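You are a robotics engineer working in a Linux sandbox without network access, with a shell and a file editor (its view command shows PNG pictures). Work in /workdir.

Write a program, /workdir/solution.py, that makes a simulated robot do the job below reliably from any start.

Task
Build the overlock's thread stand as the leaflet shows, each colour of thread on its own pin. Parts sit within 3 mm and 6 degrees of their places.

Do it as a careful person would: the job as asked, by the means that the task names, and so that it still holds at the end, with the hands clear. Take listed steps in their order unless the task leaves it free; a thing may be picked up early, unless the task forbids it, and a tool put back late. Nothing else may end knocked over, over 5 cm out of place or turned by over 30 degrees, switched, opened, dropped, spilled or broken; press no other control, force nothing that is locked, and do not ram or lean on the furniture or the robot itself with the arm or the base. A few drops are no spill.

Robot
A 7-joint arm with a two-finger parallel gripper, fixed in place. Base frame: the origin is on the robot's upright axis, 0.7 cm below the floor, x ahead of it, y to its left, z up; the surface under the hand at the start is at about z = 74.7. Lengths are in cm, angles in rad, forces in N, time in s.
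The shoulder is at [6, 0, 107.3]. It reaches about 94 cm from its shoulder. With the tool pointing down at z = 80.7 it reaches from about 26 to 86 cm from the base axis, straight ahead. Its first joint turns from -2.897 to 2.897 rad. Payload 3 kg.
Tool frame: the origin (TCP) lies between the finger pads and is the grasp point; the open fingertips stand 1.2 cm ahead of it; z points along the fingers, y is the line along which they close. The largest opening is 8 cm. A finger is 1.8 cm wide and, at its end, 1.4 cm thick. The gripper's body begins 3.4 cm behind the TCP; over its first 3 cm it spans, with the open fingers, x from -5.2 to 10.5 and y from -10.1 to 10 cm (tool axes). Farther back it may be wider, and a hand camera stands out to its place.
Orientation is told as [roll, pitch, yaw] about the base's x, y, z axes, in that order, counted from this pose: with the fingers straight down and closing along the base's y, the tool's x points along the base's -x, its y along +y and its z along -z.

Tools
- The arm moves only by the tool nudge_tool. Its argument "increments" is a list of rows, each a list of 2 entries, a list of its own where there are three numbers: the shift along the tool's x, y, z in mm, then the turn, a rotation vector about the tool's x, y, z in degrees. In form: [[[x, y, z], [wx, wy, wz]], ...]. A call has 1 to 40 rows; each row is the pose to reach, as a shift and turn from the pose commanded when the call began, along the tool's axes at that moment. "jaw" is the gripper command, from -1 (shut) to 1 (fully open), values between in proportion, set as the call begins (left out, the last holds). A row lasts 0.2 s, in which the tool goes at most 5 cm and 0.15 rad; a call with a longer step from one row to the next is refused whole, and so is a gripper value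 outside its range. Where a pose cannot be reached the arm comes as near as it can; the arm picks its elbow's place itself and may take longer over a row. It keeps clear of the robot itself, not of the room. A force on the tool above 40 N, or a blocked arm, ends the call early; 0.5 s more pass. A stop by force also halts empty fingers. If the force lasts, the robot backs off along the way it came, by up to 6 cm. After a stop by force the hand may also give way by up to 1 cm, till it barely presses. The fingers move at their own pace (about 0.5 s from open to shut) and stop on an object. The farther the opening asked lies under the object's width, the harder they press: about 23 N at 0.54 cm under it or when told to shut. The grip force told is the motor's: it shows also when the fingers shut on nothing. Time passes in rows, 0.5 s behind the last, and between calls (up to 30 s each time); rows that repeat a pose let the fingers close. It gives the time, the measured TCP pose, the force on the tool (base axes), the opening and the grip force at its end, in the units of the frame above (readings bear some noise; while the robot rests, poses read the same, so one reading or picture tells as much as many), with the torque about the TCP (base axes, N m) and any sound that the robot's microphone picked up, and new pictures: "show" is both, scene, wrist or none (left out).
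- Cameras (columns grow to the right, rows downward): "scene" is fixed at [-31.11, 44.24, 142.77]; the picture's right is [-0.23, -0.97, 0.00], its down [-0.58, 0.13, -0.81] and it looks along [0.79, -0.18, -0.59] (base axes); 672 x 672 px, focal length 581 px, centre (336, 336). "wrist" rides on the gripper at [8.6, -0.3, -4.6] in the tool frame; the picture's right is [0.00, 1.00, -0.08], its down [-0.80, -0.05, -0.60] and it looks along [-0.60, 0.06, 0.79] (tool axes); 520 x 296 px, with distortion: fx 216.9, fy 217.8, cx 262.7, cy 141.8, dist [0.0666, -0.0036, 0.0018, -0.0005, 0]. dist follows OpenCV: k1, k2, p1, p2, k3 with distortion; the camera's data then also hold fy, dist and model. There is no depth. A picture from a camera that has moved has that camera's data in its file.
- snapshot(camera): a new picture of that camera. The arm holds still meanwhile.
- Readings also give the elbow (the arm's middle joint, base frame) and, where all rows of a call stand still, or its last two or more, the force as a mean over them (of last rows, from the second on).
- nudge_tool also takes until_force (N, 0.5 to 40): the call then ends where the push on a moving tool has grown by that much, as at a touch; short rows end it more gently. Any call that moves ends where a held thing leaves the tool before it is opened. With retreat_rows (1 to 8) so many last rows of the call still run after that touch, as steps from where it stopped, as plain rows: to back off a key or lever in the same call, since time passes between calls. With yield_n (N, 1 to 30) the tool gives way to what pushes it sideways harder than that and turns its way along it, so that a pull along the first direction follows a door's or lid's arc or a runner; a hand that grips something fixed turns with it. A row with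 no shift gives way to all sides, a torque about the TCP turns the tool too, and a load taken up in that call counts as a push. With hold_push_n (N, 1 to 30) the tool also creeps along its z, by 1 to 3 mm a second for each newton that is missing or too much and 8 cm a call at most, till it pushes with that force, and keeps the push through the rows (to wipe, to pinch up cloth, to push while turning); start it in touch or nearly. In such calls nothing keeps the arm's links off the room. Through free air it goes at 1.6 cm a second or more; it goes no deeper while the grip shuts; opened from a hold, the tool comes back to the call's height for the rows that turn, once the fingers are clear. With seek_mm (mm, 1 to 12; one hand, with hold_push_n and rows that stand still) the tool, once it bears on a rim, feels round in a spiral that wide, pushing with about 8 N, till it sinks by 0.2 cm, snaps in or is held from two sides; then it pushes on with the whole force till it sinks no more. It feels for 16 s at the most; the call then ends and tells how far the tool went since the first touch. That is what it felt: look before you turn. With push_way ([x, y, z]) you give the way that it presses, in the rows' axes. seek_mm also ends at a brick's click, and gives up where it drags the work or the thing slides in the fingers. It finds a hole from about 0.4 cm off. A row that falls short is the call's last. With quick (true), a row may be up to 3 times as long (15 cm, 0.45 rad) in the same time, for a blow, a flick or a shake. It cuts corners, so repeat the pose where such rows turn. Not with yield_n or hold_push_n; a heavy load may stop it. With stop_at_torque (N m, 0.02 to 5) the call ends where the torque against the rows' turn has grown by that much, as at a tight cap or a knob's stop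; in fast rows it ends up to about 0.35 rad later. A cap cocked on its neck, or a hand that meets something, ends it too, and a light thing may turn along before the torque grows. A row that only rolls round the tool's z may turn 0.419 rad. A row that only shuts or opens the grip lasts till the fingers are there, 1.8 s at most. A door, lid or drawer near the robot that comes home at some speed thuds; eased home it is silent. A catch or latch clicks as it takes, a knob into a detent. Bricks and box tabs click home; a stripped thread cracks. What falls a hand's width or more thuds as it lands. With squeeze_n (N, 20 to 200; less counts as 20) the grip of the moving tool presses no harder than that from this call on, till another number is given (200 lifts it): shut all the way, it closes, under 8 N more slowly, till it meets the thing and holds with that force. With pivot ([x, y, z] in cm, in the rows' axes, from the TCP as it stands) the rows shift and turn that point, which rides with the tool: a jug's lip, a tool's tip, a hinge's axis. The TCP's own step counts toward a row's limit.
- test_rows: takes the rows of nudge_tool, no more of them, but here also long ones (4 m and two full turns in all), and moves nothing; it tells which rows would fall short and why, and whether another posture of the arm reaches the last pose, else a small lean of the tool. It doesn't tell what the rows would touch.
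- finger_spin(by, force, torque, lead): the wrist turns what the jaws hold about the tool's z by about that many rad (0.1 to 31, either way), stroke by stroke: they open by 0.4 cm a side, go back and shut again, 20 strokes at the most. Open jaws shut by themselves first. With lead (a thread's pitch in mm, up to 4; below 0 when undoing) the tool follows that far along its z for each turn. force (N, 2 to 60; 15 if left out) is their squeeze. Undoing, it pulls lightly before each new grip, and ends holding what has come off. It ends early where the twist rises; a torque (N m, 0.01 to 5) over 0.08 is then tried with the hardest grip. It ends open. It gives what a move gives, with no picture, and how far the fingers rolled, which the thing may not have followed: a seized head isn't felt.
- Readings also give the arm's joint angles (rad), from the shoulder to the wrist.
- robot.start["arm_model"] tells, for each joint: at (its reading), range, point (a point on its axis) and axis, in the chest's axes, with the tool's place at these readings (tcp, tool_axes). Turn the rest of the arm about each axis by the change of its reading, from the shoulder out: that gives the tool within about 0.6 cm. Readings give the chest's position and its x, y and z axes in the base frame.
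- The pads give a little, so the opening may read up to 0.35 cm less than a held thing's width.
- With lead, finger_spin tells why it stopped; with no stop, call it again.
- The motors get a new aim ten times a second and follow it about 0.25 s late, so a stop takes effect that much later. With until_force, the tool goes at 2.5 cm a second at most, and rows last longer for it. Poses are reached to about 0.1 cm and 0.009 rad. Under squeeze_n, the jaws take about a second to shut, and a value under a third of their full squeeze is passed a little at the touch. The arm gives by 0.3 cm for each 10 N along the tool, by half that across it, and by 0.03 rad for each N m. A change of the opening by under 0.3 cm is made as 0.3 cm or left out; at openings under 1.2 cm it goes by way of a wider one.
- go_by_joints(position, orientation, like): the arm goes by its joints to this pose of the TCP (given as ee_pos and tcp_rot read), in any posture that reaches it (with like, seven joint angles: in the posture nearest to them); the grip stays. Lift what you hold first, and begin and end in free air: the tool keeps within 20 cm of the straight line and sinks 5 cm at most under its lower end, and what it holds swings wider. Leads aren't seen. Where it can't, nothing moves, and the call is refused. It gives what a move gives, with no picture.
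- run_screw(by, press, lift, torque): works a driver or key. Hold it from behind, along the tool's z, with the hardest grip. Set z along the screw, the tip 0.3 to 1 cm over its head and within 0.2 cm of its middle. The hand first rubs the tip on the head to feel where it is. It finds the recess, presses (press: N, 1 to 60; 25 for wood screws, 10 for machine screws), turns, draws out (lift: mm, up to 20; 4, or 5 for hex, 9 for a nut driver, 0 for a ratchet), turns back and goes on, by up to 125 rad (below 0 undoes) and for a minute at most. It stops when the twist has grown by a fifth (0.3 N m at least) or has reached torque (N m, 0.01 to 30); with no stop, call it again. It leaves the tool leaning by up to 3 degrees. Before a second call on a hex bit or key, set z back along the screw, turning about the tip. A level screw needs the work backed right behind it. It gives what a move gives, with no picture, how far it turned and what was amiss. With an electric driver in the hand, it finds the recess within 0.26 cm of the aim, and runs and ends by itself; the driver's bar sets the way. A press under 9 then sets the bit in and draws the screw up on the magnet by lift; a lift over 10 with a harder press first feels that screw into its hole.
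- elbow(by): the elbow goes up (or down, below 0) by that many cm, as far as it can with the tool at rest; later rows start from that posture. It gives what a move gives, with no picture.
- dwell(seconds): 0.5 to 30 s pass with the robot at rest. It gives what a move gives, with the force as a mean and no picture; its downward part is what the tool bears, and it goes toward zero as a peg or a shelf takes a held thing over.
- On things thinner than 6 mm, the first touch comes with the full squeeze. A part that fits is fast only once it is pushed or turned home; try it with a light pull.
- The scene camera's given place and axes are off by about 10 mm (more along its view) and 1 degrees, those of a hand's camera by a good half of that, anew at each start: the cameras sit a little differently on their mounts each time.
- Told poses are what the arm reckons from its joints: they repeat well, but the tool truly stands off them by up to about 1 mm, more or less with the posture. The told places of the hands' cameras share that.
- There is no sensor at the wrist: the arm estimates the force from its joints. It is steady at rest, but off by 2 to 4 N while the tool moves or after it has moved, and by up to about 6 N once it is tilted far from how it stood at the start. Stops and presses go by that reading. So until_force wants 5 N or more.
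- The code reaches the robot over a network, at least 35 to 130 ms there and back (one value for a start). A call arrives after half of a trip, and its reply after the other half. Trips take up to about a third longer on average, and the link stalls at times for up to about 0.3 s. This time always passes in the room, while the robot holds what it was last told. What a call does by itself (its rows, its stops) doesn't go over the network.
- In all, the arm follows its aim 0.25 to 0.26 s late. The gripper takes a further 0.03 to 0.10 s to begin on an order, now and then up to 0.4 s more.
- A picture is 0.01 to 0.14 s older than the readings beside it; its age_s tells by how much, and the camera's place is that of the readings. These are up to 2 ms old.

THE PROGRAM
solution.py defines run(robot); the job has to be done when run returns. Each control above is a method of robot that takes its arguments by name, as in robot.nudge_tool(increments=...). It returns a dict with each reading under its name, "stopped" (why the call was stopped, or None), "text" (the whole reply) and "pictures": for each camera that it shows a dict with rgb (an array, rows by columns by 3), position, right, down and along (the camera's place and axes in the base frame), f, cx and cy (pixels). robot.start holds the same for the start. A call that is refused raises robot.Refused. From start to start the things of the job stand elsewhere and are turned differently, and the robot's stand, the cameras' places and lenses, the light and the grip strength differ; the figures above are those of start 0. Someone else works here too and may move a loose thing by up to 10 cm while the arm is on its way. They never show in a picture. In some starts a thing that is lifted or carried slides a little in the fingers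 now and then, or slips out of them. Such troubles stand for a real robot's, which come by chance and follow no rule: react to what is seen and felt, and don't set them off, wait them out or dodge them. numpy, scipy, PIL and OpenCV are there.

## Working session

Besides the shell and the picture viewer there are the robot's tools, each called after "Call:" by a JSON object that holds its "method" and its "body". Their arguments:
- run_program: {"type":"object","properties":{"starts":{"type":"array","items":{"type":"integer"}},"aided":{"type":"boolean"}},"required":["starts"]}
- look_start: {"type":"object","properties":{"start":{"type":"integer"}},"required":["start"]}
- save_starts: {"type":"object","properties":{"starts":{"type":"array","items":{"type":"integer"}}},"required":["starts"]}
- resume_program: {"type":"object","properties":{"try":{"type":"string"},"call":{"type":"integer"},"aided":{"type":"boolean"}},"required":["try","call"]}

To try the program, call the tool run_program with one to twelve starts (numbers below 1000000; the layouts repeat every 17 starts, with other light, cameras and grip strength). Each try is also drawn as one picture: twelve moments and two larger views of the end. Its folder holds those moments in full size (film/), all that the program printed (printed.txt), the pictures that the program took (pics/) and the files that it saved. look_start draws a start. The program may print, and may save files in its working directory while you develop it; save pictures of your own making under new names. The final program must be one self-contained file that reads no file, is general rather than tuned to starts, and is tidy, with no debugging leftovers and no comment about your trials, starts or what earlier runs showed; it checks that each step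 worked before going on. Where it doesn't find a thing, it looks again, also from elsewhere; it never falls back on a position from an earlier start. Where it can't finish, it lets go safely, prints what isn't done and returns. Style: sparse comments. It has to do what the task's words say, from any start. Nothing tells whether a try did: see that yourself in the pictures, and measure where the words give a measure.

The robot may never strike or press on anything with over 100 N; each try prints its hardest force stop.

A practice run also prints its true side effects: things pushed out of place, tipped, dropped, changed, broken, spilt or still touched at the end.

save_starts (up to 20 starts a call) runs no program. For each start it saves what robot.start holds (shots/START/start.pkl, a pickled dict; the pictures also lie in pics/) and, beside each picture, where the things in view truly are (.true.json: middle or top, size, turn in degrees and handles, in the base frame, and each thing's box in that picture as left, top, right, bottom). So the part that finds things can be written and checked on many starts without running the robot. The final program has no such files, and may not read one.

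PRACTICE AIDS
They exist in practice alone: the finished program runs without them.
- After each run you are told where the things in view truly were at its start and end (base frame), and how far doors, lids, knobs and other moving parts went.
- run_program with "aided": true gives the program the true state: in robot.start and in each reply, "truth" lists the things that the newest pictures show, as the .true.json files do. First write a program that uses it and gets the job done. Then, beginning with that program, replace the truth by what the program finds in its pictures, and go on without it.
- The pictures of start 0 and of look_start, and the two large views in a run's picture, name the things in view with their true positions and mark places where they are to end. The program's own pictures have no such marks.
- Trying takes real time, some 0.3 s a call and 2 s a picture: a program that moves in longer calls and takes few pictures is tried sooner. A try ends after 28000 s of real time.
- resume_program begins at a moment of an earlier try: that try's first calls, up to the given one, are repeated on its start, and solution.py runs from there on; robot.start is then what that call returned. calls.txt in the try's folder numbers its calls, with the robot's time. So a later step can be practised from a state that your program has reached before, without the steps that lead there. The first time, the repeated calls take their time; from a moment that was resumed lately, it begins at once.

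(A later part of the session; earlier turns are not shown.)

```bash
cd /workdir; cat src/f_find.py
```

```text
# ---------------------------------------------------------------- finding

SURE = 0.33
ARMS_LENGTH = 108
# These have nearly the table's colour, and are told by their edges.
DRAB = (BASE, MAST)


def table_hue(views, centre):
    """The commonest hue round a point of the table."""
    points = centre + np.mgrid[-25:25, -25:25, 0:1].reshape(3, -1).T
    hues = np.vstack([sample(view.tones, view.project(points))[view.shows(points), 1:] for view in views])
    hue = np.median(hues, 0)
    for _ in range(10):
        weights = np.exp(-((hues - hue) ** 2).sum(1) / 0.04 ** 2) + 1e-9
        hue = weights @ hues / weights.sum()
    return hue


def relative_tones(view, hue):
    bare = np.linalg.norm(view.tones[..., 1:] - hue, axis=-1) < 0.03
    light = np.median(view.tones[..., 0][bare] if bare.mean() > 0.02 else view.tones[..., 0])
    return view.tones - np.float32([light, *hue])


def nearness(tones, tone):
    hue_spread = 0.05 + 0.35 * np.hypot(*tone[1:]) + 0.1 * max(-tone[0] - 0.5, 0)
    return np.exp(-(((tones - tone) / [0.4 + 0.1 * abs(tone[0]), hue_spread, hue_spread]) ** 2).sum(-1))


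def likeness(tones, tone):
    """From 0 to 1: how much the tones are this tone, and not the table's."""
    near = nearness(tones, tone)
    return np.nan_to_num(near / (near + nearness(tones, (0, 0, 0)) + 0.1))


def weighted(image, weights):
    return cv2.filter2D(image, -1, weights, borderType=cv2.BORDER_CONSTANT)


def summits(scores, size, count):
    peaks = np.argwhere((scores == ndimage.maximum_filter(scores, size)) & (scores > 0.12))
    return sorted(map(tuple, peaks), key=lambda peak: -scores[peak])[:count]


def doubled(vectors):
    """Plane vectors with their angles doubled, so that opposite ones count the same."""
    x, y = vectors[..., 0], vectors[..., 1]
    return np.stack([x * x - y * y, 2 * x * y], -1)


def grain(view):
    """For each pixel, the doubled direction across the edges near it."""
    slopes = np.stack(np.gradient(view.tones[..., 0])[::-1], -1)
    return cv2.GaussianBlur(doubled(slopes) / ((slopes ** 2).sum(-1, keepdims=True) + 0.03 ** 2), (0, 0), 2.5)


class Survey:
    """Views of a square of the table, laid over each other as seen from above."""

    CELL = 0.4

    def __init__(self, views, hue, centre, reach):
        steps = np.arange(-reach, reach, self.CELL)
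        self.grid = centre + np.stack(np.meshgrid(steps, steps, 0), -1)[:, :, 0]
        self.views, self.tones, self.layers = views, [relative_tones(view, hue) for view in views], {}
        bare = np.nan_to_num(nearness(self.stack(0), (0, 0, 0)))
        self.bare = np.float32(ndimage.gaussian_filter(bare, (0, 1, 1)).max(0))
        slopes = (np.square(np.gradient(self.layer(1), axis=(0, 1))) @ [1, 4, 4]).sum(0)
        self.lines = np.float32(np.nan_to_num(slopes / (slopes + 0.04 ** 2)))

    def stack(self, height):
        points, stack = self.grid + UP * height, []
        for view, tones in zip(self.views, self.tones):
            stack.append(np.where(view.shows(points)[..., None], sample(tones, view.project(points)), np.nan))
        return np.array(stack)

    def layer(self, height):
        """The middle one of the views' tones at a height over the table."""
        height = round(height)
        if height not in self.layers:
            stack = np.sort(self.stack(height), 0)
            count = np.isfinite(stack).sum(0, keepdims=True)
            self.layers[height] = sum(np.take_along_axis(stack, i, 0)[0] for i in ((count - 1) // 2, count // 2)) / 2
        return self.layers[height]

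    def stencils(self, outlines):
        """Weights for the means inside some convex outlines, along them and round them."""
        half = int(max(np.abs(points[:, :2]).max() for points in outlines) / self.CELL) + 7
        inside = np.zeros((2 * half + 1,) * 2, np.uint8)
        for points in outlines:
            cv2.fillConvexPoly(inside, cv2.convexHull(np.int32(16 * (points[:, :2] / self.CELL + half))), 1, shift=4)
        away = cv2.distanceTransform(1 - inside, cv2.DIST_L2, 3) * self.CELL
        rim = inside - cv2.erode(inside, np.ones((3, 3)))
        return [np.float32(mask / mask.sum()) for mask in (inside, rim, (away > 0.5) & (away < 2.2))]

    def search(self, part, yaws, count, anywhere=False, solids=None, within=ARMS_LENGTH):
        """Copies of a part that rests at the origin, at the likeliest places and turns, with their scores."""
        solids = solids or part.shape.solids
        height = part.world(solids[0].middle)[2]
        like = np.float32(likeness(self.layer(height), part.shape.tones[part.colour]))
        best, best_yaw = np.zeros((2, *like.shape))
        for yaw in yaws:
            turned = part.at(upright((0, 0, 0), yaw) @ part.pose)
            inside, rim, around = self.stencils([turned.world(solid.corners) for solid in solids])
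            score = weighted(like, inside - around)
            if part.shape is BASE:
                score = (score + weighted(self.lines, rim - inside)) * 0.7
            score *= np.clip(weighted(self.bare, around) / 0.4, 0.7 * anywhere, 1)
            best_yaw[score > best] = yaw
            best = np.maximum(best, score)
        best[np.linalg.norm(self.grid[..., :2], axis=-1) > within] = 0
        return [(best[peak], part.at(upright(self.grid[peak], best_yaw[peak]) @ part.pose))
                for peak in summits(best, 9, count)]

    def places(self, part, rest, count, anywhere=False):
        """Scored copies of a part that rests on one of its sides."""
        turns = part.shape.turns if abs(rest[2, 2]) > 0.9 else 1
        yaws = [0] if turns == ROUND else np.arange(0, 2 * np.pi / turns, 2 / np.ptp(part.shape.cloud, axis=0).max())
        for score, found in self.search(part.at(part.resting(rest)), yaws, count, anywhere):
            about = upright(found.middle())
            for yaw in (0, np.pi) if turns == 1 else (0,):
                yield score, found.at(about @ upright((0, 0, 0), yaw) @ inverse(about) @ found.pose)

    def specks(self, tone, count):
        """Points over the table where several views show a small thing of this tone."""
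        points = self.grid + UP * np.arange(0.6, 24, 0.8)[:, None, None, None]
        votes, voters = np.zeros((2, *points.shape[:3]), np.float32)
        for view, tones in zip(self.views, self.tones):
            like = cv2.morphologyEx(np.float32(likeness(tones, tone)), cv2.MORPH_TOPHAT, np.ones((15, 15)))
            like = cv2.GaussianBlur(cv2.dilate(like, np.ones((3, 3))), (0, 0), 2)
            for k, level in enumerate(points):
                shown = view.shows(level)
                votes[k] += sample(like, view.project(level)) * shown
                voters[k] += shown
        return [points[peak] for peak in summits((votes - 0.8) / np.maximum(voters, 2), 7, count)]

    def masts(self, mast):
        """Copies of the mast that lie any way: each starts at a speck of brass and runs between straight edges."""
        turns = np.array([[upright((0, 0, 0), yaw) @ rigid(turn=(0, tilt, 0)) for yaw in np.arange(0, 2 * np.pi, 0.03)]
                          for tilt in np.radians(range(0, 160, 3))])
        axes = turns[:, :, None, :3, 2]
        for tenon in self.specks(BRASS, 10):
            points = tenon - axes * np.linspace(2, TENON - 1, 10)[:, None] * mast.scale
            straight = np.zeros(turns.shape[:2])
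            for view in best_views(mast.at(upright(tenon - UP * TENON / 2)), self.views):
                along = doubled(unit(np.gradient(view.project(points), axis=2)))
                aside, across = 0.85 * unit(np.cross(axes, tenon - view.eye)), grain(view)
                flanks = sample(across, view.project(points + aside)) + sample(across, view.project(points - aside))
                straight -= ((flanks * along).sum(-1) * view.shows(points)).mean(-1)
            for turn in summits(straight * (points[:, :, -1, 2] > self.grid[0, 0, 2]), 5, 3):
                yield mast.at(shifted(turns[turn], tenon) @ rigid(-UP * TENON * mast.scale))


def best_views(part, views, count=5):
    """The nearest views that show most of a part."""
    points = part.world(part.shape.cloud[::7])
    worth = [view.shows(points).mean() ** 2 / np.linalg.norm(view.eye - part.middle()) for view in views]
    return [views[i] for i in np.argsort(worth)[::-1][:count] if worth[i] > 0.2 * max(worth)]


def read_leaflet(leaflet, views):
    """The threads from the first pin to the last, or None if the two drawings don't plainly agree."""
    inks = np.array([tone[1:] for tone in THREADS.values()]) - THREADS["white"][1:]
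    orders = np.array(list(itertools.permutations(range(4))))
    shifts = np.mgrid[-0.8:0.81:0.2, -0.8:0.81:0.2, 0:1].reshape(3, -1).T
    votes = np.zeros((len(PAGE_CONES), len(orders)))
    for view, (k, cones) in itertools.product(views, enumerate(PAGE_CONES)):
        spots = leaflet.world(carry(PAGE, cones + shifts[:, None]))
        paper = leaflet.world(carry(PAGE, cones.mean(0) + 6 * shifts))
        if not view.shows(spots).all() or carry(inverse(PAGE), leaflet.local(view.eye))[2] < 5:
            continue
        tones = sample(view.tones, view.project(spots)) - np.median(sample(view.tones, view.project(paper)), 0)
        depth = np.clip(np.linalg.norm(tones[..., 1:], axis=-1, keepdims=True) / 0.3, 0, 1)
        match = depth * np.clip(unit(tones[..., 1:]) @ unit(inks).T, 0, 1) ** 4
        match[..., list(THREADS).index("white")] = np.minimum(1 - depth[..., 0], tones[..., 0] / -0.35)
        scores = match[:, np.arange(4), orders].min(2).max(0)
        votes[k, scores.argmax()] += scores.max() * (scores.max() > 0.5)
    winners = set(votes.argmax(1))
    if len(winners) == 1 and (votes.max(1) > 0.7 * votes.sum(1)).all():
        return [list(THREADS)[i] for i in orders[winners.pop()]]
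    return None


def ranked(matches):
    return [part for _, part in sorted(matches, key=lambda match: -match[0])]


def overlap(part, others):
    """Whether a part would share its room with another."""
    core = part.world([solid.middle + 0.5 * (corner - solid.middle)
                       for solid in part.shape.solids for corner in solid.corners[::3]])
    return any(other.contains(core).mean() > 0.05 or part.contains(other.world([other.shape.solids[0].middle])).any()
               for other in others)


def colour_match(part, views, hue, others=()):
    """From 0 to 1: how much of the part's body has its colour in the views."""
    points = part.world(part.shape.dyed)
    values = [[]]
    for view in views:
        seen = points[view.shows(points)]
        for other in others:
            seen = seen[~other.hides(seen, view.eye)] if len(seen) and other is not part else seen
        if len(seen):
            values.append(likeness(sample(relative_tones(view, hue), view.project(seen)), part.shape.tones[part.colour]))
    values = np.hstack(values)
    return values.sum() / max(len(values), 10)


class Bench:
    """What is known of the table and the things on it."""

    REACH = 72

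    def __init__(self, views, centre):
        self.hue, self.centre, self.scale, self.parts = table_hue(views, centre), centre.copy(), 1.0, []
        kinds = [(DISH, None, 4), (ADAPTER, None, 4)] + [(CONE, colour, 1) for colour in THREADS]
        for slide in (10, 5):
            survey = self.survey(views)
            marks = [part for shape, colour, count in kinds for score, part in
                     survey.search(Part(shape, np.eye(4), self.scale, colour), [0], count) if score > 0.3]
            if len(marks) < 4:
                raise Trouble("the parts are not to be seen")
            self.calibrate(marks, views, slide)

    @property
    def table(self):
        return self.centre[2]

    def calibrate(self, marks, views, slide):
        calibrate(marks, views, slide)
        self.centre[2], self.scale = marks[0].pose[2, 3], marks[0].scale

    def survey(self, views, around=None, reach=REACH):
        return Survey(views, self.hue, self.centre if around is None else np.append(around[:2], self.table), reach)

    def all(self, shape):
        return [part for part in self.parts if part.shape is shape]

    def dropped(self, part):
        return part.at(shifted(part.pose, UP * (self.table + 0.7 - part.bottom())))

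    def credit(self, part, views, **options):
        """Fits a part and tells how well the views bear it out; over SURE it is there."""
        edges = fit(part, views, self.parts, **options)
        return edges * (1 if part.shape in DRAB else min(colour_match(part, views, self.hue, self.parts) / 0.55, 1))

    def add(self, parts, count):
        """Adds the first so many of some parts that have room, and gives them."""
        found = []
        for part in parts:
            if len(found) < count and not overlap(part, self.parts):
                self.parts.append(part)
                found.append(part)
        return found

    def find(self, survey, sought, count=1):
        """Adds the likeliest parts of a kind that stand on the table and are not known yet."""
        matches = []
        for score, part in survey.places(sought, np.eye(4), count + 4):
            credit = self.credit(part, best_views(part, survey.views), slide=6)
            if credit > SURE and credit * score > 0.1:
                matches.append((credit * score, part))
        return self.add(ranked(matches), count)

    def guesses(self, survey, sought):
        """Copies of a part where it may have fallen, each with whether it would rest on the table alone."""
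        if sought.shape is MAST:
            yield from ((mast, False) for mast in survey.masts(sought))
            return
        for rest in sought.shape.rests:
            yield from ((part, True) for _, part in survey.places(sought, rest, 6, True))
        leans = [*sought.shape.rests, rigid(turn=(0, 0.75, 0))] if sought.shape.grips else []
        for rest, rise in itertools.product(leans, (1.2, 3.5, 6)):
            yield from ((part, False) for _, part in survey.places(sought, shifted(rest, UP * rise), 6, True))

    def rests(self, part):
        """Whether a part rests on the table with one of its sides."""
        tilts = np.arccos(np.clip([pose[2, 2] for pose in (part.pose, *part.shape.rests)], -1, 1))
        return abs(part.bottom() - self.table) < 0.6 and abs(tilts[1:] - tilts[0]).min() < 0.15

    def borne(self, part):
        """Whether a part could lie so: on one of its sides, or else against another thing."""
        return self.rests(part) or part.bottom() > self.table - 0.6 and bool(part.neighbours(self.parts, 2))

    def openings(self, part):
        """The shifts over the table that would give a part more room; the best comes first."""
        others = [other for other in self.parts if other is not part]
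        things, table = KDTree(np.vstack([other.cloud() for other in others])[:, :2]), KDTree(self.spots[:, :2])

        def room(points):
            return np.minimum(things.query(points[:, :2])[0], 8).mean() - table.query(points[:, :2])[0].mean()

        core, gains = part.world(part.shape.core), []
        for way in carry(upright((0, 0, 0), np.arctan2(*part.pose[1::-1, 2])), circle(1, 0)):
            for length in range(1, 13):
                if any(other.contains(core + way * length).any() for other in others):
                    break
                gain = room(core + way * length) - room(core) - 0.03 * length
                if length % 3 == 0 and gain > 0:
                    gains.append((gain, way * length))
        return ranked(gains)

    def weigh(self, part, flat, survey):
        """Fits a fallen part, and tells how well the survey bears it out."""
        if overlap(part, self.all(part.shape)):
            return 0.0
        views = best_views(part, survey.views, 6)
        for slide in (8, 4, 0):
            options = {} if flat else {"freedom": ANY_WAY, "frame": part.centred()}
            credit = self.credit(part, views, slide=slide, **options)
            if credit < 0.2:
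                return 0.0
        if part.shape.turns > 1 and not part.stands():
            part.pose = levelled(part.pose)
        fixed = [other for other in self.parts if other.shape is part.shape or not other.shape.grips]
        shown = sum(Sighting(part, view, self.parts).share for view in views)
        if shown < 1.2 or overlap(part, fixed) or not self.borne(part):
            return 0.0
        return credit * (1 if flat else 0.7 if part.shape in DRAB else 0.88)

    def find_fallen(self, survey, sought, guesses=()):
        """Copies of a part, lying any way and on anything, that the survey bears out; the best comes first."""
        matches, guesses, best = [], [*guesses, *self.guesses(survey, sought)], 0.2
        while guesses:
            credits = [self.weigh(part, flat, survey) for part, flat in guesses]
            matches += [(credit, part) for credit, (part, _) in zip(credits, guesses) if credit > SURE]
            if max(credits) < best + 0.02:
                break
            best, (part, flat) = max(credits), guesses[np.argmax(credits)]
            guesses = [(part.nudged(rigid(UP * shift)), flat and not part.stands()) for shift in (-0.9, 0.9)]
            turns = [*circle(0.3, 0, count=4)] + [(0, np.pi, 0)] * (len(part.shape.rests) > 1 and not part.stands())
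            guesses += [(part.nudged(rigid(turn=turn)), False) for turn in turns if part.shape.grips]
        for credit, part in sorted(matches, key=lambda match: -match[0])[:1]:  # DEV
            trace("found", part, part.middle(), round(credit, 2), len(matches), check=part)  # DEV
        return ranked(matches)

    def find_mast(self, views):
        """Adds the mast if it stands in its block, upright or leaning on the hole's walls."""
        matches = []
        for block, x, y in itertools.product(self.all(BLOCK), (0, -0.08, 0.08), (0, -0.08, 0.08)):
            mast = Part(MAST, block.pose @ rigid(UP * BLOCK_FLOOR * self.scale, (x, y, 0)), self.scale)
            leans = bool(x or y)
            freedom = (0.1, 0.1, 0, 0.02 * leans, 0.02 * leans, 0.05, 0)
            credit = self.credit(mast, best_views(mast, views), freedom=freedom, slide=4 * leans) - 0.1 * leans
            if credit > SURE:
                matches.append((credit, mast))
        self.parts += ranked(matches)[:1]
        return ranked(matches)[:1]

    def find_again(self, part, survey, riders):
        """The pose of a lost part, if the survey shows it; its riders have gone with it."""
        trial = copy.copy(self)
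        trial.parts = [other for other in self.parts if other not in riders]
        if part.shape is MAST:
            block = self.all(BLOCK)[0]
            trial.parts.remove(block)
            if trial.credit(block.at(block.pose), best_views(block, survey.views)) < SURE:
                block.pose = (trial.find(survey, block) or [block])[0].pose
            trial.parts = list(self.parts)
            for mast in trial.find_mast(survey.views):
                return mast.pose
        guesses = [(guess, False) for guess in (part.at(part.pose), self.dropped(part)) if part.shape.grips]
        return next((found.pose for found in trial.find_fallen(survey, part, guesses)), None)

    def fit_leaflet(self, front, scale, views):
        """The best leaflet, with its credit, whose edge toward the robot has its middle about at `front`."""
        best = (0.0, None)
        for _ in range(4):
            matches = []
            for (aside, growth), yaw in itertools.product(((0, 0), (-1, -1), (-1, 1), (1, -1), (1, 1)), (0, np.pi)):
                size = scale + 0.045 * growth
                leaflet = Part(LEAFLET, front @ upright((0.9 * aside, 9.5 * size, 0), yaw), size)
                credit = fit(leaflet, best_views(leaflet, views, 6), self.parts, (3, 3, 0, 0, 0, 0.1, 0.02), slide=7 if best[1] else 14)
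                matches.append((credit * (abs(leaflet.scale - 1) < 0.15), leaflet, yaw))
            credit, leaflet, yaw = max(matches, key=lambda match: match[0])
            if credit < max(best[0] + 0.01, 0.3):
                break
            best, scale = (credit, leaflet), leaflet.scale
            front = leaflet.pose @ inverse(upright((0, 9.5 * scale, 0), yaw))
        return best

    def find_leaflets(self, survey, facing):
        """Finds the leaflets afresh, by the edge that they turn to the robot."""
        self.parts = [part for part in self.parts if part.shape is not LEAFLET]
        yaws = facing + np.arange(-0.9, 0.9, 0.04)
        fronts = survey.search(Part(LEAFLET, np.eye(4)), yaws, 8, False, [box(41.6, 4, 0, 0.4, 0, 2)], np.inf)
        matches = [self.fit_leaflet(front.pose, 1.0, survey.views) for _, front in fronts]
        self.add(ranked([match for match in matches if match[0] > 0.45]), len(matches))

    def take_stock(self, views, facing):
        """Finds everything afresh, and tells what is missing."""
        self.parts, missing = [], []
        survey = self.survey(views)
        for shape, count in ((BASE, 1), (GUIDE, 1), (BLOCK, 1), (MAST, 1), (DISH, 4), (ADAPTER, 4), (CONE, 1)):
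            for colour in shape.tones:
                sought = Part(shape, None, self.scale, colour)
                found = self.find_mast(views) if shape is MAST else self.find(survey, sought, count)
                if len(found) < count:
                    found += self.add(self.find_fallen(survey, sought), count - len(found))
                missing += [sought] * (count - len(found))
        self.find_leaflets(survey, facing)
        inside = ndimage.distance_transform_edt(ndimage.binary_fill_holes(survey.bare > 0.5)) * survey.CELL
        self.spots = survey.grid[::5, ::5][inside[::5, ::5] > 7]
        return missing
```

```bash
cd /workdir; cat src/h_plan.py
```

```text
# ---------------------------------------------------------------- planning

# Boxes round the hand in the tool's axes: the low corner, the high corner and the margin to keep.
HAND = [((-2.6, -10.3, -10), (2.6, 10.3, -3.4), 0.4), ((-5.3, -2.4, -8.5), (-2.5, 2.4, -3.4), 0.5),
        ((2.5, -2, -10), (9, 2, -6), 0.6), ((-4.5, -9.5, -16), (4.5, 10, -10), 0.8),
        ((-5.3, -5.3, -27), (5.3, 5.3, -12), 0.8)]
FOREARM = ((-7, -12, -7), (7, 12, 40), 1.0)
TILTS = np.radians([0, 12, -12, 22, -20, 33, -33, 45, -45, 56, -52, 68, -68, 75, 86, -86, 105, -116])
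HOVER = 8.0

Stop = collections.namedtuple("Stop", "cost pose q")
Grasp = collections.namedtuple("Grasp", "cost part seat grip opening stop")


class Seat:
    """A place on a carrier, or on the table if there is none.

    A part enters it from `depth` above and may be left to slide the last stretch. `square` is half
    the width of a square joint, counted below zero where the part brings the hole."""

    def __init__(self, carrier, place, depth=0.0, slide=0.0, square=0.0):
        scale = carrier.scale if carrier else 1
        self.carrier, self.place = carrier, shifted(place, place[:3, 3] * (scale - 1))
        self.depth, self.slide, self.square = depth * scale, slide, square * scale

    @property
    def pose(self):
        return self.carrier.pose @ self.place if self.carrier else self.place

    def tipped(self, pose, way, angle):
        """A pose that is tipped over the corner of the joint's mouth that lies this way."""
        corner = self.pose[:3, 3] + UP * self.depth + way * abs(self.square) * np.sqrt(2)
        return rigid(corner, np.cross(UP, way) * angle) @ shifted(pose, -corner)


def behind(part, way, outward):
    """Poses of the shut fingers just behind a part, for a push one way, each with a cost."""
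    middle, side = part.middle(), np.cross(UP, way)
    cloud, headings = part.cloud() - middle, np.arctan2(way[1], way[0]) + np.arange(12) * np.pi / 6
    turns = [tool_pose((0, 0, 0), heading, tilt) for heading in headings[::3] for tilt in TILTS[1:9]]
    turns += [rigid(turn=np.cross(outward, UP) * lean) @ tool_pose((0, 0, 0), heading)
              for heading in headings for lean in (0, 0.2, 0.4, 0.6)]
    for share, level in itertools.product((0, -0.5, 0.5, -0.85, 0.85), (0.25, 0.45, 0.7)):
        aside = share * (cloud @ side).max()
        lane = cloud[abs(cloud @ side - aside) < 1.8]
        height = lane[:, 2].min() + level * min(np.ptp(lane[:, 2]), 5)
        for turn in turns:
            tips, slant = carry(turn, oblong(1.8, 3.0, 1.2)), turn[:3, 2] @ way / turn[2, 2]
            back = (lane @ way - max(slant, 0) * (lane[:, 2] - height)).min() - (tips @ way).max() - 0.7
            point = middle + aside * side + back * way + (height - tips[:, 2].min()) * UP
            yield shifted(turn, point), 10 * abs(share) + 5 * level


class Room:
    """Tells how much room the arm has among some things on the table."""

    def __init__(self, arm, table):
        self.chain, self.table, self.clouds = arm.chain, table, []
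        self.camera = (arm.camera + (-1.3, -1.7, -3), arm.camera + (2.3, 1.7, 1.1), 0.6)

    def plus(self, *parts):
        fuller = copy.copy(self)
        fuller.clouds = self.clouds + [np.float32(part.cloud()) for part in parts]
        return fuller

    def boxes(self, opening):
        half = opening / 2
        boxes = HAND + [self.camera]
        for thick, z0, z1, margin in ((1.5, -1.0, 1.2, 0.15), (2.9, -3.4, -1.0, 0.3)):
            boxes += [((-0.9, y, z0), (0.9, y + thick, z1), margin) for y in (half, -half - thick)]
        return boxes

    def forearms(self, q):
        _, points, axes = self.chain.forward(q)
        frames = np.tile(np.eye(4), (len(q), 1, 1))
        frames[:, :3] = np.stack([np.cross(axes[:, 4], axes[:, 5]), axes[:, 5], -axes[:, 4], points[:, 5]], -1)
        return frames

    def slack(self, frames, boxes):
        """For each frame, how far its boxes stay from the table and from each thing, beyond their margins."""
        corners = [np.array(list(itertools.product(*zip(low, high)))) for low, high, _ in boxes]
        corners = np.einsum("nij,bcj->nbci", frames[:, :3, :3], corners) + frames[:, None, None, :3, 3]
        slack = np.full((len(frames), 1 + len(self.clouds)), 8.0)
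        slack[:, 0] = (corners[..., 2].min(2) - [margin for *_, margin in boxes]).min(1) - self.table
        least, most = corners.min((0, 1, 2)) - 8, corners.max((0, 1, 2)) + 8
        back = np.float32(inverse(frames))
        for k, cloud in enumerate(self.clouds, 1):
            points = cloud[((cloud > least) & (cloud < most)).all(1)]
            local = back[:, :3, :3] @ points.T + back[:, :3, 3:]
            for low, high, margin in boxes if len(points) else ():
                outside = np.maximum(np.float32(low)[:, None] - local, local - np.float32(high)[:, None])
                slack[:, k] = np.minimum(slack[:, k], outside.max(1).min(1) - margin)
        return slack

    def rate(self, poses, opening, rise):
        """A posture and a cost for each pose that the tool is to reach from `rise` above it."""
        q, cost = np.zeros((len(poses), 7)), np.full(len(poses), np.inf)
        slack = self.slack(poses, self.boxes(opening))
        free = slack.min(1) >= 0
        if free.any():
            q[free], strain = self.chain.postures(poses[free])
            above, reached = self.chain.solve(q[free], shifted(poses[free], UP * rise))
            slack = np.minimum(slack[free], self.slack(self.forearms(q[free]), [FOREARM]))
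            total = (strain + self.chain.strain(above)) / 2 + 1.5 * np.exp(-slack[:, 1:] / 1.2).sum(1)
            total += 3 * (1 + poses[free, 2, 2]) + 30 * poses[free, 2, 1] ** 2
            cost[free] = np.where(reached & (slack.min(1) >= 0), total, np.inf)
        return q, cost

    def route(self, start, goal, boxes):
        """The lowest roomy way between two stops: straight up, across by the joints and straight down.

        Gives the two stops at the top."""
        best, least = None, np.inf
        for height in np.arange(12, 62, 4):
            tops = [self.lifted(stop, self.table + height, boxes) for stop in (start, goal)]
            if None in tops:
                continue
            count = int(np.abs((tops[1].q - tops[0].q) * [4, 4, 3, 3, 1, 1, 1]).max() / 0.2) + 2
            q = np.linspace(tops[0].q, tops[1].q, count)
            slack = min(self.slack(self.chain.forward(q)[0], boxes).min(), self.slack(self.forearms(q), [FOREARM]).min())
            cost = height / 10 + 20 * np.exp(-slack / 1.2)
            if slack > 1 and cost < least:
                best, least = tops, cost
            if least < height / 10 + 0.4:
                break
        if best is None:
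            raise Trouble("there is no clear way")
        return best

    def lifted(self, stop, height, boxes):
        """The stop at a height over another, drawn toward the robot if that is out of reach."""
        inward = unit((self.chain.shoulder - stop.pose[:3, 3]) * [1, 1, 0])
        for pull in (0, 2, 4, 7, 11):
            shift = UP * max(height - stop.pose[2, 3], 0) + inward * pull
            leg = np.array([shifted(stop.pose, shift * share) for share in np.linspace(0, 1, 9)])
            q, reached = self.chain.solve([stop.q], leg[-1:], 12)
            if reached[0]:
                slack = self.slack(leg, boxes).min(1) if pull else np.zeros(1)
                return Stop(0, leg[-1], q[0]) if slack.min() > min(slack[0], 0.5) - 0.2 else None
        return None

    def landing(self, part, hold, width, seat, bias=0.0):
        """The easiest stop to let go of a part on a seat, held with the tool at `hold` in its axes."""
        opening = min(width + 1.2, 8.0)
        poses = seat.pose @ part.shape.spins @ hold
        short = np.zeros(len(poses))
        while seat.slide:
            slack = self.slack(shifted(poses, short[:, None] * UP), self.boxes(opening)).min(1)
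            tight = (slack < 0) & (short < seat.slide)
            if not tight.any():
                break
            short[tight] = np.minimum(short + 0.1 - slack, seat.slide)[tight]
        poses = shifted(poses, short[:, None] * UP)
        q, cost = self.rate(poses, opening, seat.depth + 4)
        cost += 0.3 * short + bias
        return Stop(cost.min(), poses[cost.argmin()], q[cost.argmin()])

    def grasp(self, part, seat=None):
        """The easiest way to take a part, such that it can be set on the seat."""
        best = Grasp(np.inf, part, seat, None, None, None)
        itself = copy.copy(self)
        itself.table, itself.clouds = -np.inf, [np.float32(part.shape.cloud * part.scale)]
        for grip, tilt in itertools.product(part.shape.grips, TILTS):
            # Fitting takes a firm grip, and a camera that doesn't hang too low to see the stand.
            if seat and seat.carrier and not (grip.firm and tilt > -0.4):
                continue
            width, cost = grip.width * part.scale, grip.cost + 1.5 * abs(tilt)
            if not part.stands():
                cost += 0.1 * ((part.world(grip.point) - part.middle())[:2] ** 2).sum()
            hold = tool_pose(np.array(grip.point) * part.scale, grip.heading, tilt)
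            if cost > best.cost or itself.slack(hold[None], HAND + [self.camera]).min() < 0:
                continue
            poses = part.pose @ part.shape.spins @ hold
            lack = 0.08 - self.slack(poses, self.boxes(width)[-4:])
            poses = shifted(poses, UP * np.clip(lack, 0, [0.9] + [0.45] * len(self.clouds)).max(1, keepdims=True))
            for spare in (2.4, 1.0):
                opening = min(width + spare, 8.0)
                q, costs = self.rate(poses, opening, HOVER)
                i = costs.argmin()
                total = cost + costs[i] + (2.4 - spare)
                if seat and total < best.cost:
                    hold = inverse(part.pose @ part.shape.spins[i]) @ poses[i]
                    total += self.landing(part, hold, width, seat).cost
                if total < best.cost:
                    best = Grasp(total, part, seat, grip, opening, Stop(0, poses[i], q[i]))
                if np.isfinite(costs[i]):
                    break
        return best

    def stroke(self, part, shift):
        """The easiest stop from which the shut fingers can push a part by a shift."""
        outward = unit((part.middle() - self.chain.shoulder) * [1, 1, 0])
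        poses, cost = map(np.array, zip(*behind(part, unit(shift), outward)))
        q, first = self.plus(part).rate(poses, 0, HOVER)
        cost += first
        for share in np.linspace(1, 0, 8, endpoint=False):
            left = np.isfinite(cost)
            if left.any():
                cost[left] += self.rate(shifted(poses[left], share * shift), 0, HOVER)[1] / 8
        return Stop(cost.min(), poses[cost.argmin()], q[cost.argmin()])

    def clearings(self, part, spots):
        """Roomy seats for a part on the table, within easy reach; upright ones come first."""
        things, table = KDTree(np.vstack(self.clouds)[:, :2]), KDTree(spots[:, :2])
        spots = spots[abs(np.linalg.norm((spots - self.chain.shoulder)[:, :2], axis=1) - 56) < 12]
        worth = np.minimum(things.query(spots[:, :2])[0], 16) - 0.06 * np.linalg.norm(spots - part.middle(), axis=1)
        chosen = []
        for _ in range(5):
            chosen.append(spots[worth.argmax()])
            worth[np.linalg.norm(spots - chosen[-1], axis=1) < 9] = -np.inf
        for rest, spot in itertools.product(part.shape.rests, chosen):
            bearing = np.arctan2(*(spot - self.chain.shoulder)[1::-1])
            for turn in (0,) if part.shape.turns > 1 and rest[2, 2] > 0.9 else (-np.pi / 2, np.pi, np.pi / 2):
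                pose = part.resting(rest, spot, bearing + turn)
                ground = part.at(pose).cloud()[:, :2]
                if things.query(ground)[0].min() > 2.5 and table.query(ground)[0].max() < 5:
                    yield Seat(None, pose, slide=1.5 * (part.at(pose).middle()[2] < self.table + 3))
```

```bash
cd /workdir; sed -n 1,300p src/i_job.py
```

```text
# ---------------------------------------------------------------- the job

TABLE_GUESS = 74.5
MOST_MOVES, MOST_BUMPS = 45, 3
GAP = 0.6
LEAN = 0.33
FEELERS = [np.zeros(3), *circle(0.07, 0, count=3), *-circle(0.15, 0, count=3), *circle(0.27, 0, count=6)]
STEPS = {DISH: "dishes", ADAPTER: "adapters", CONE: "cones", MAST: "mast", GUIDE: "guide arm"}


def seats_on(base):
    def pins(height, slide):
        return [Seat(base, upright((*pin, height)), PIN_TOP - height, slide) for pin in PINS]

    return {DISH: pins(PLATE_TOP, 4), ADAPTER: pins(PLATE_TOP + DISH_FLOOR, 4), CONE: pins(PLATE_TOP + DISH_FLOOR, 2),
            MAST: [Seat(base, upright((*SOCKET, PLATE_TOP)), SOCKET_TOP - PLATE_TOP, square=0.7)],
            GUIDE: [Seat(base, upright((*SOCKET, PLATE_TOP + MAST_SHOULDER)), MAST_TOP - MAST_SHOULDER, square=-0.45)]}


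class Builder:
    def __init__(self, robot):
        self.arm, self.bench = Arm(robot), None
        self.held = self.hold = self.first_hold = self.width = self.loaded = None
        self.base = self.threads = self.unmoved = None
        self.seats, self.mounted, self.lost = {}, {}, []
        scene = robot.start["pictures"]["scene"]
        eye, along = np.array(scene["position"]), np.array(scene["along"])
        self.centre = eye + along * (TABLE_GUESS - eye[2]) / along[2]

    # -- getting about

    def room(self, *without):
        if self.bench is None:
            return Room(self.arm, TABLE_GUESS + 30)
        things = [part for part in self.bench.parts if part not in (*without, self.held)]
        things += map(self.bench.dropped, self.lost)
        return Room(self.arm, self.bench.table).plus(*things)

    def bearing(self, point):
        return np.arctan2(*(point - self.arm.chain.shoulder)[1::-1])

    def above(self, stop, rise):
        pose = shifted(stop.pose, UP * rise)
        return Stop(0, pose, self.arm.chain.solve([stop.q], pose[None])[0][0])

    def travel(self, stop):
        arm, room = self.arm, self.room()
        if distance(arm.aim, stop.pose) > 2.5 or np.abs(arm.q - stop.q).max() > 0.3:
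            boxes = room.boxes(arm.opening)
            if self.held:
                load = carry(inverse(self.hold), self.held.shape.cloud * self.held.scale)
                boxes.append((load.min(0), load.max(0), 0.3))
            up, across = room.route(Stop(0, arm.aim, arm.q), stop, boxes)
            if distance(arm.aim, up.pose) > 0.3:
                arm.line(up.pose, 3.0)
            arm.swing(across.q)
        if distance(arm.aim, stop.pose) > 0.01 or angle_between(arm.aim, stop.pose) > 0.002:
            arm.line(stop.pose)

    def look_at(self, point, heading, tilt, height):
        """A picture of a point from a height over it, with the hand about so as the room allows."""
        poses = np.array([tool_pose(point, heading + turn, tilt + lean)
                          for turn in np.radians(range(0, 360, 30)) for lean in (0, -0.3, 0.3)])
        sight = poses[:, :3, :3] @ self.arm.sight
        poses = shifted(poses, sight * height / np.minimum(sight[:, 2:], -0.3) - poses[:, :3, :3] @ self.arm.camera)
        wish = 4 * angle_between(poses[0], poses) ** 2
        for rise in (0, 6, 12):
            q, cost = self.room().rate(shifted(poses, UP * rise), 12, 3)
            i = (cost + wish).argmin()
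            if np.isinf(cost[i]):
                continue
            try:
                self.travel(Stop(0, shifted(poses[i], UP * rise), q[i]))
            except Trouble:
                if self.arm.stopped:
                    raise
            return [self.look()]
        return []

    def look(self):
        view = self.arm.look()
        if self.held:
            self.check_hold(view)
            view.load = self.held.at(self.held.pose)
        return view

    # -- finding the things

    def sweep(self, aside=0.0):
        arm, views = self.arm, []
        for radius, heading, tilt, bearings in ((50, np.pi, 0.4, (-52, -26, 0, 26, 52)),
                                                (92, np.pi, -0.2, (40, 13, -13, -40)),
                                                (72, -1.0, 0.5, (-28, 0, 28))):
            for bearing in self.bearing(self.centre) + aside + np.radians(bearings):
                point = carry(upright([*arm.chain.shoulder[:2], TABLE_GUESS], bearing), (radius, 0, 0))
                views += self.look_at(point, bearing + heading, tilt, 40 + 10 * tilt)
        return views

    def explore(self):
        arm = self.arm
        arm.rise(max(TABLE_GUESS + 36 - arm.aim[2, 3], 0), 3.0)
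        views, missing = [], "everything"
        for aside in (0, 0.25, -0.25):
            views += self.sweep(aside)
            try:
                bench = Bench(views, self.centre)
            except Trouble:
                continue
            missing = ", ".join(map(str, bench.take_stock(views, self.bearing(self.centre) - np.pi / 2)))
            if not missing:
                break
        else:
            raise Trouble(f"not found: {missing}")
        self.bench, self.base = bench, bench.all(BASE)[0]
        for turn in (-1.6, 2.6):
            views += self.look_at(self.base.middle(), self.bearing(self.base.middle()) + turn, 0.0, 18)
        bench.calibrate([part for part in bench.parts if part.shape is not LEAFLET], views, 2)
        self.threads = self.read(views)

    def read(self, views):
        eye = self.arm.chain.shoulder
        for turn in (0, 0.4, -0.4, 0):
            leaflets = [leaflet for leaflet in self.bench.all(LEAFLET) if leaflet.local(eye)[1] < 0]
            for leaflet in sorted(leaflets, key=lambda leaflet: distance(leaflet.pose, self.base.pose)):
                point = leaflet.world(carry(PAGE, PAGE_CONES.mean((0, 1))))
                views += self.look_at(point, yaw_of(leaflet.pose) - np.pi / 2 + turn, -0.2, 18)
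                threads = read_leaflet(leaflet, views)
                if threads:
                    return threads
            views += self.sweep(turn / 3) if turn else []
            self.bench.find_leaflets(self.bench.survey(views), self.bearing(self.centre) - np.pi / 2)
        raise Trouble("the leaflet can't be read")

    def refit(self, part, view, spread):
        """How well a view bears out a part within about `spread` of where it was, and its pose there."""
        before = part.pose
        turn = spread / 2 if part.shape is MAST and part.stands() else spread / np.ptp(part.shape.cloud, axis=0).max()
        credit = self.bench.credit(part, [view], freedom=(spread, spread, 0, 0, 0, turn, 0), slide=3 + int(8 * spread))
        trace("seen", part, round(credit, 2), (part.pose - before)[:2, 3], check=part)  # DEV
        pose, part.pose = part.pose, before
        return credit, pose

    def seen(self, part, view, spread):
        credit, pose = self.refit(part, view, spread)
        if credit > SURE:
            self.relocate(part, pose)
        return credit > SURE

    def gone(self, part, view):
        """Whether a part should show plainly in a view and doesn't."""
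        sighting = Sighting(part, view, self.bench.parts)
        return (sighting.share > 0.7 or len(sighting.edges) > 50) and self.refit(part, view, 0.3)[0] < 0.7 * SURE

    def confirm(self, part, view, spread=0.2):
        """Whether a part is where it should be; if the view doesn't show that, others are taken."""
        point = part.middle()
        more = (self.look_at(point, self.bearing(point) + turn, tilt, 25) for turn, tilt in ((np.pi, 0.3), (-1.2, 0.1)))
        return any(self.seen(part, view, spread) for views in itertools.chain([[view]], more) for view in views)

    def relocate(self, part, pose):
        for rider in self.mounted if part is self.base else ():
            rider.pose = pose @ inverse(part.pose) @ rider.pose
        part.pose = pose

    def loose(self):
        return [part for part in self.bench.parts if part.shape.grips and part not in self.mounted]

    def miss(self, part):
        print(f"The {part} has to be found again.")
        self.bench.parts.remove(part)
        self.mounted.pop(part, None)
        self.lost.append(part)

    def look_round(self, point, turns, height):
        return [view for turn in turns for view in self.look_at(point, self.bearing(point) + turn, 0.25, height)]

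    def review(self, views, sure):
        """Notes which of the loose parts close by have gone."""
        for part in self.loose():
            near = [view for view in best_views(part, views, 3) if np.linalg.norm(part.middle() - view.eye) < 35]
            if near and part not in (self.held, sure) and all(self.gone(part, view) for view in near):
                self.miss(part)

    def search(self, part):
        """Finds a lost part: close to where it was last known first, then all over the table."""
        bench, views, around, before = self.bench, [], part.middle(), part.pose
        around[2] = bench.table
        riders = self.mounted if part is self.base else ()
        for turns, aside in (((np.pi, -2.0, -0.8), 0), ((0.5, 2.2), 0), ((), 0), ((), 0.25)):
            views += self.look_round(around, turns, 30 + part.shape.height / 3) if turns else self.sweep(aside)
            pose = bench.find_again(part, bench.survey(views, around, 30) if turns else bench.survey(views), riders)
            for _ in range(3):
                if pose is None or pose[2, 2] > 0.9999:
                    break
                part.pose = pose
                close = self.look_round(part.middle(), (-0.5, -1.8, np.pi, 1.8), 22)
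                views += close
                pose = bench.find_again(part, bench.survey(close or views, part.middle(), 15), riders)
                if pose is not None and np.linalg.norm(part.at(pose).middle() - part.middle()) < 5:
                    break
            if pose is not None:
                bench.parts.append(part)
                self.lost.remove(part)
                self.relocate(part, pose)
                self.unmoved = part if distance(pose, before) < 0.3 else None
                return self.review(views, part)
        raise DeadEnd(f"the {part} is nowhere to be seen")

    def find_lost(self):
        while self.lost:
            self.search(self.lost[0])

    # -- handling

    def pick(self, grasp):
        """Takes a part; tells False if that has to be planned anew as things lie elsewhere."""
        arm, part = self.arm, grasp.part
        planned = part.pose
        self.travel(self.above(grasp.stop, HOVER))
        arm.jaws(grasp.opening)
        view = self.look()
        if not self.confirm(part, view, 0.6) and part is not self.unmoved:
            self.miss(part)
        self.unmoved = None
        self.review([view], part)
        if self.lost or distance(part.pose, planned) > 0.6 or angle_between(part.pose, planned) > 0.1:
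            return False
        self.travel(self.above(grasp.stop._replace(pose=part.pose @ inverse(planned) @ grasp.stop.pose), HOVER))
        hover = arm.aim
        width = grasp.grip.width * part.scale
        if arm.feel(HOVER, 0.5, 12) < 0.3:
            arm.jaws(0)
        trace("grip", part, round(arm.opening - width, 2), round(grasp.cost, 1), "tilt", round(np.degrees(np.arcsin(arm.pose[2, 0]))))  # DEV
        if not -0.7 < arm.opening - width < 0.4:
            arm.jaws(grasp.opening)
            arm.line(hover)
            raise Trouble(f"the grip on the {part} failed")
        hold = inverse(part.pose) @ arm.pose
        off_centre = carry(inverse(hold), np.array(grasp.grip.point) * part.scale)[1]
        self.held, self.width, self.loaded = part, width, part.shape is GUIDE or not part.stands()
        self.hold = self.first_hold = hold @ rigid((0, off_centre, 0))
        self.mounted.pop(part, None)
        for leaner in itertools.filterfalse(self.bench.rests, part.neighbours(self.loose(), 2)):
            self.miss(leaner)
        arm.line(hover, 1.0)
        return True

    def check_hold(self, view):
        """Measures how the held part sits in the fingers: it may have slid down, or turned under a load."""
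        part, tool = self.held, view.tool
        if self.arm.opening < self.width / 2:
            raise Trouble("the grip was lost")
        others, last = [self.base, *self.mounted], tool @ inverse(self.hold)
        sighting = Sighting(part.at(last), view, others)
        count = max(len(sighting.edges), 12)

        def guess(pose, doubt, freedom=(0.05, 0.04, 0.05, 0.003, 0.004, 0.003, 0), slide=0):
            trial = part.at(pose)
            fit(trial, [view], others, freedom, tool, slide)
            values = Sighting(trial, view, others, 1.5).agreement()
            return values.sum() / max(len(values), count) - doubt, trial.pose

        guesses = [guess(tool @ inverse(self.first_hold), 0)]
        guesses += [guess(shifted(last, -UP * drop), (2.5 + 0.3 * abs(drop)) / count) for drop in np.arange(-0.9, 3.4, 0.15)]
        for turn in np.arange(-0.6, 0.61, 0.1) if self.loaded and sighting.share * count > 10 else ():
            turned = tool @ rigid(turn=(0, turn, 0)) @ inverse(self.hold)
            guesses.append(guess(turned, 0.18 + 2 / count, (0.3, 0.04, 0.3, 0.005, 0.06, 0.005, 0), 14))
        best = np.argmax([credit for credit, _ in guesses])
        part.pose = guesses[best][1]
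        trace("hold", part, round(guesses[0][0], 2), round(guesses[best][0], 2), count, round(sighting.share, 2), "SLID" * bool(best), best, check=part)  # DEV
        self.hold = inverse(part.pose) @ tool
        if best:
            self.first_hold = self.hold

    def aligned(self, seat, rise=0.0):
        """The tool's pose that has the held part on its seat, or that far over it."""
        poses = seat.pose @ self.held.shape.spins @ self.hold
        return shifted(poses[angle_between(self.arm.aim, poses).argmin()], UP * rise)

    def approach(self, seat):
        """Brings the held part over its seat with both freshly measured; tells how far it is to slide."""
        arm, part = self.arm, self.held
        for attempt in range(5):
            turns = angle_between(arm.aim, seat.pose @ part.shape.spins @ self.hold)
            stop = self.room().landing(part, self.hold, self.width, seat, 0.3 * (turns > 0.13))
            if np.isinf(stop.cost):
                raise Trouble(f"there is no room to set the {part} down")
            short = round(stop.pose[2, 3] - (seat.pose @ self.hold)[2, 3], 2) if seat.slide else 0
            self.travel(self.above(stop, seat.depth - short + 4))
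            view = self.look()
            if seat.carrier and not attempt and not self.confirm(seat.carrier, view):
                self.miss(seat.carrier)
                self.search(seat.carrier)
            aligned = self.aligned(seat, seat.depth + 4)
            if distance(aligned, arm.aim) < 0.3 and angle_between(aligned, arm.aim) < 0.05:
                return short
        raise Trouble(f"the {part} won't come into line")
```

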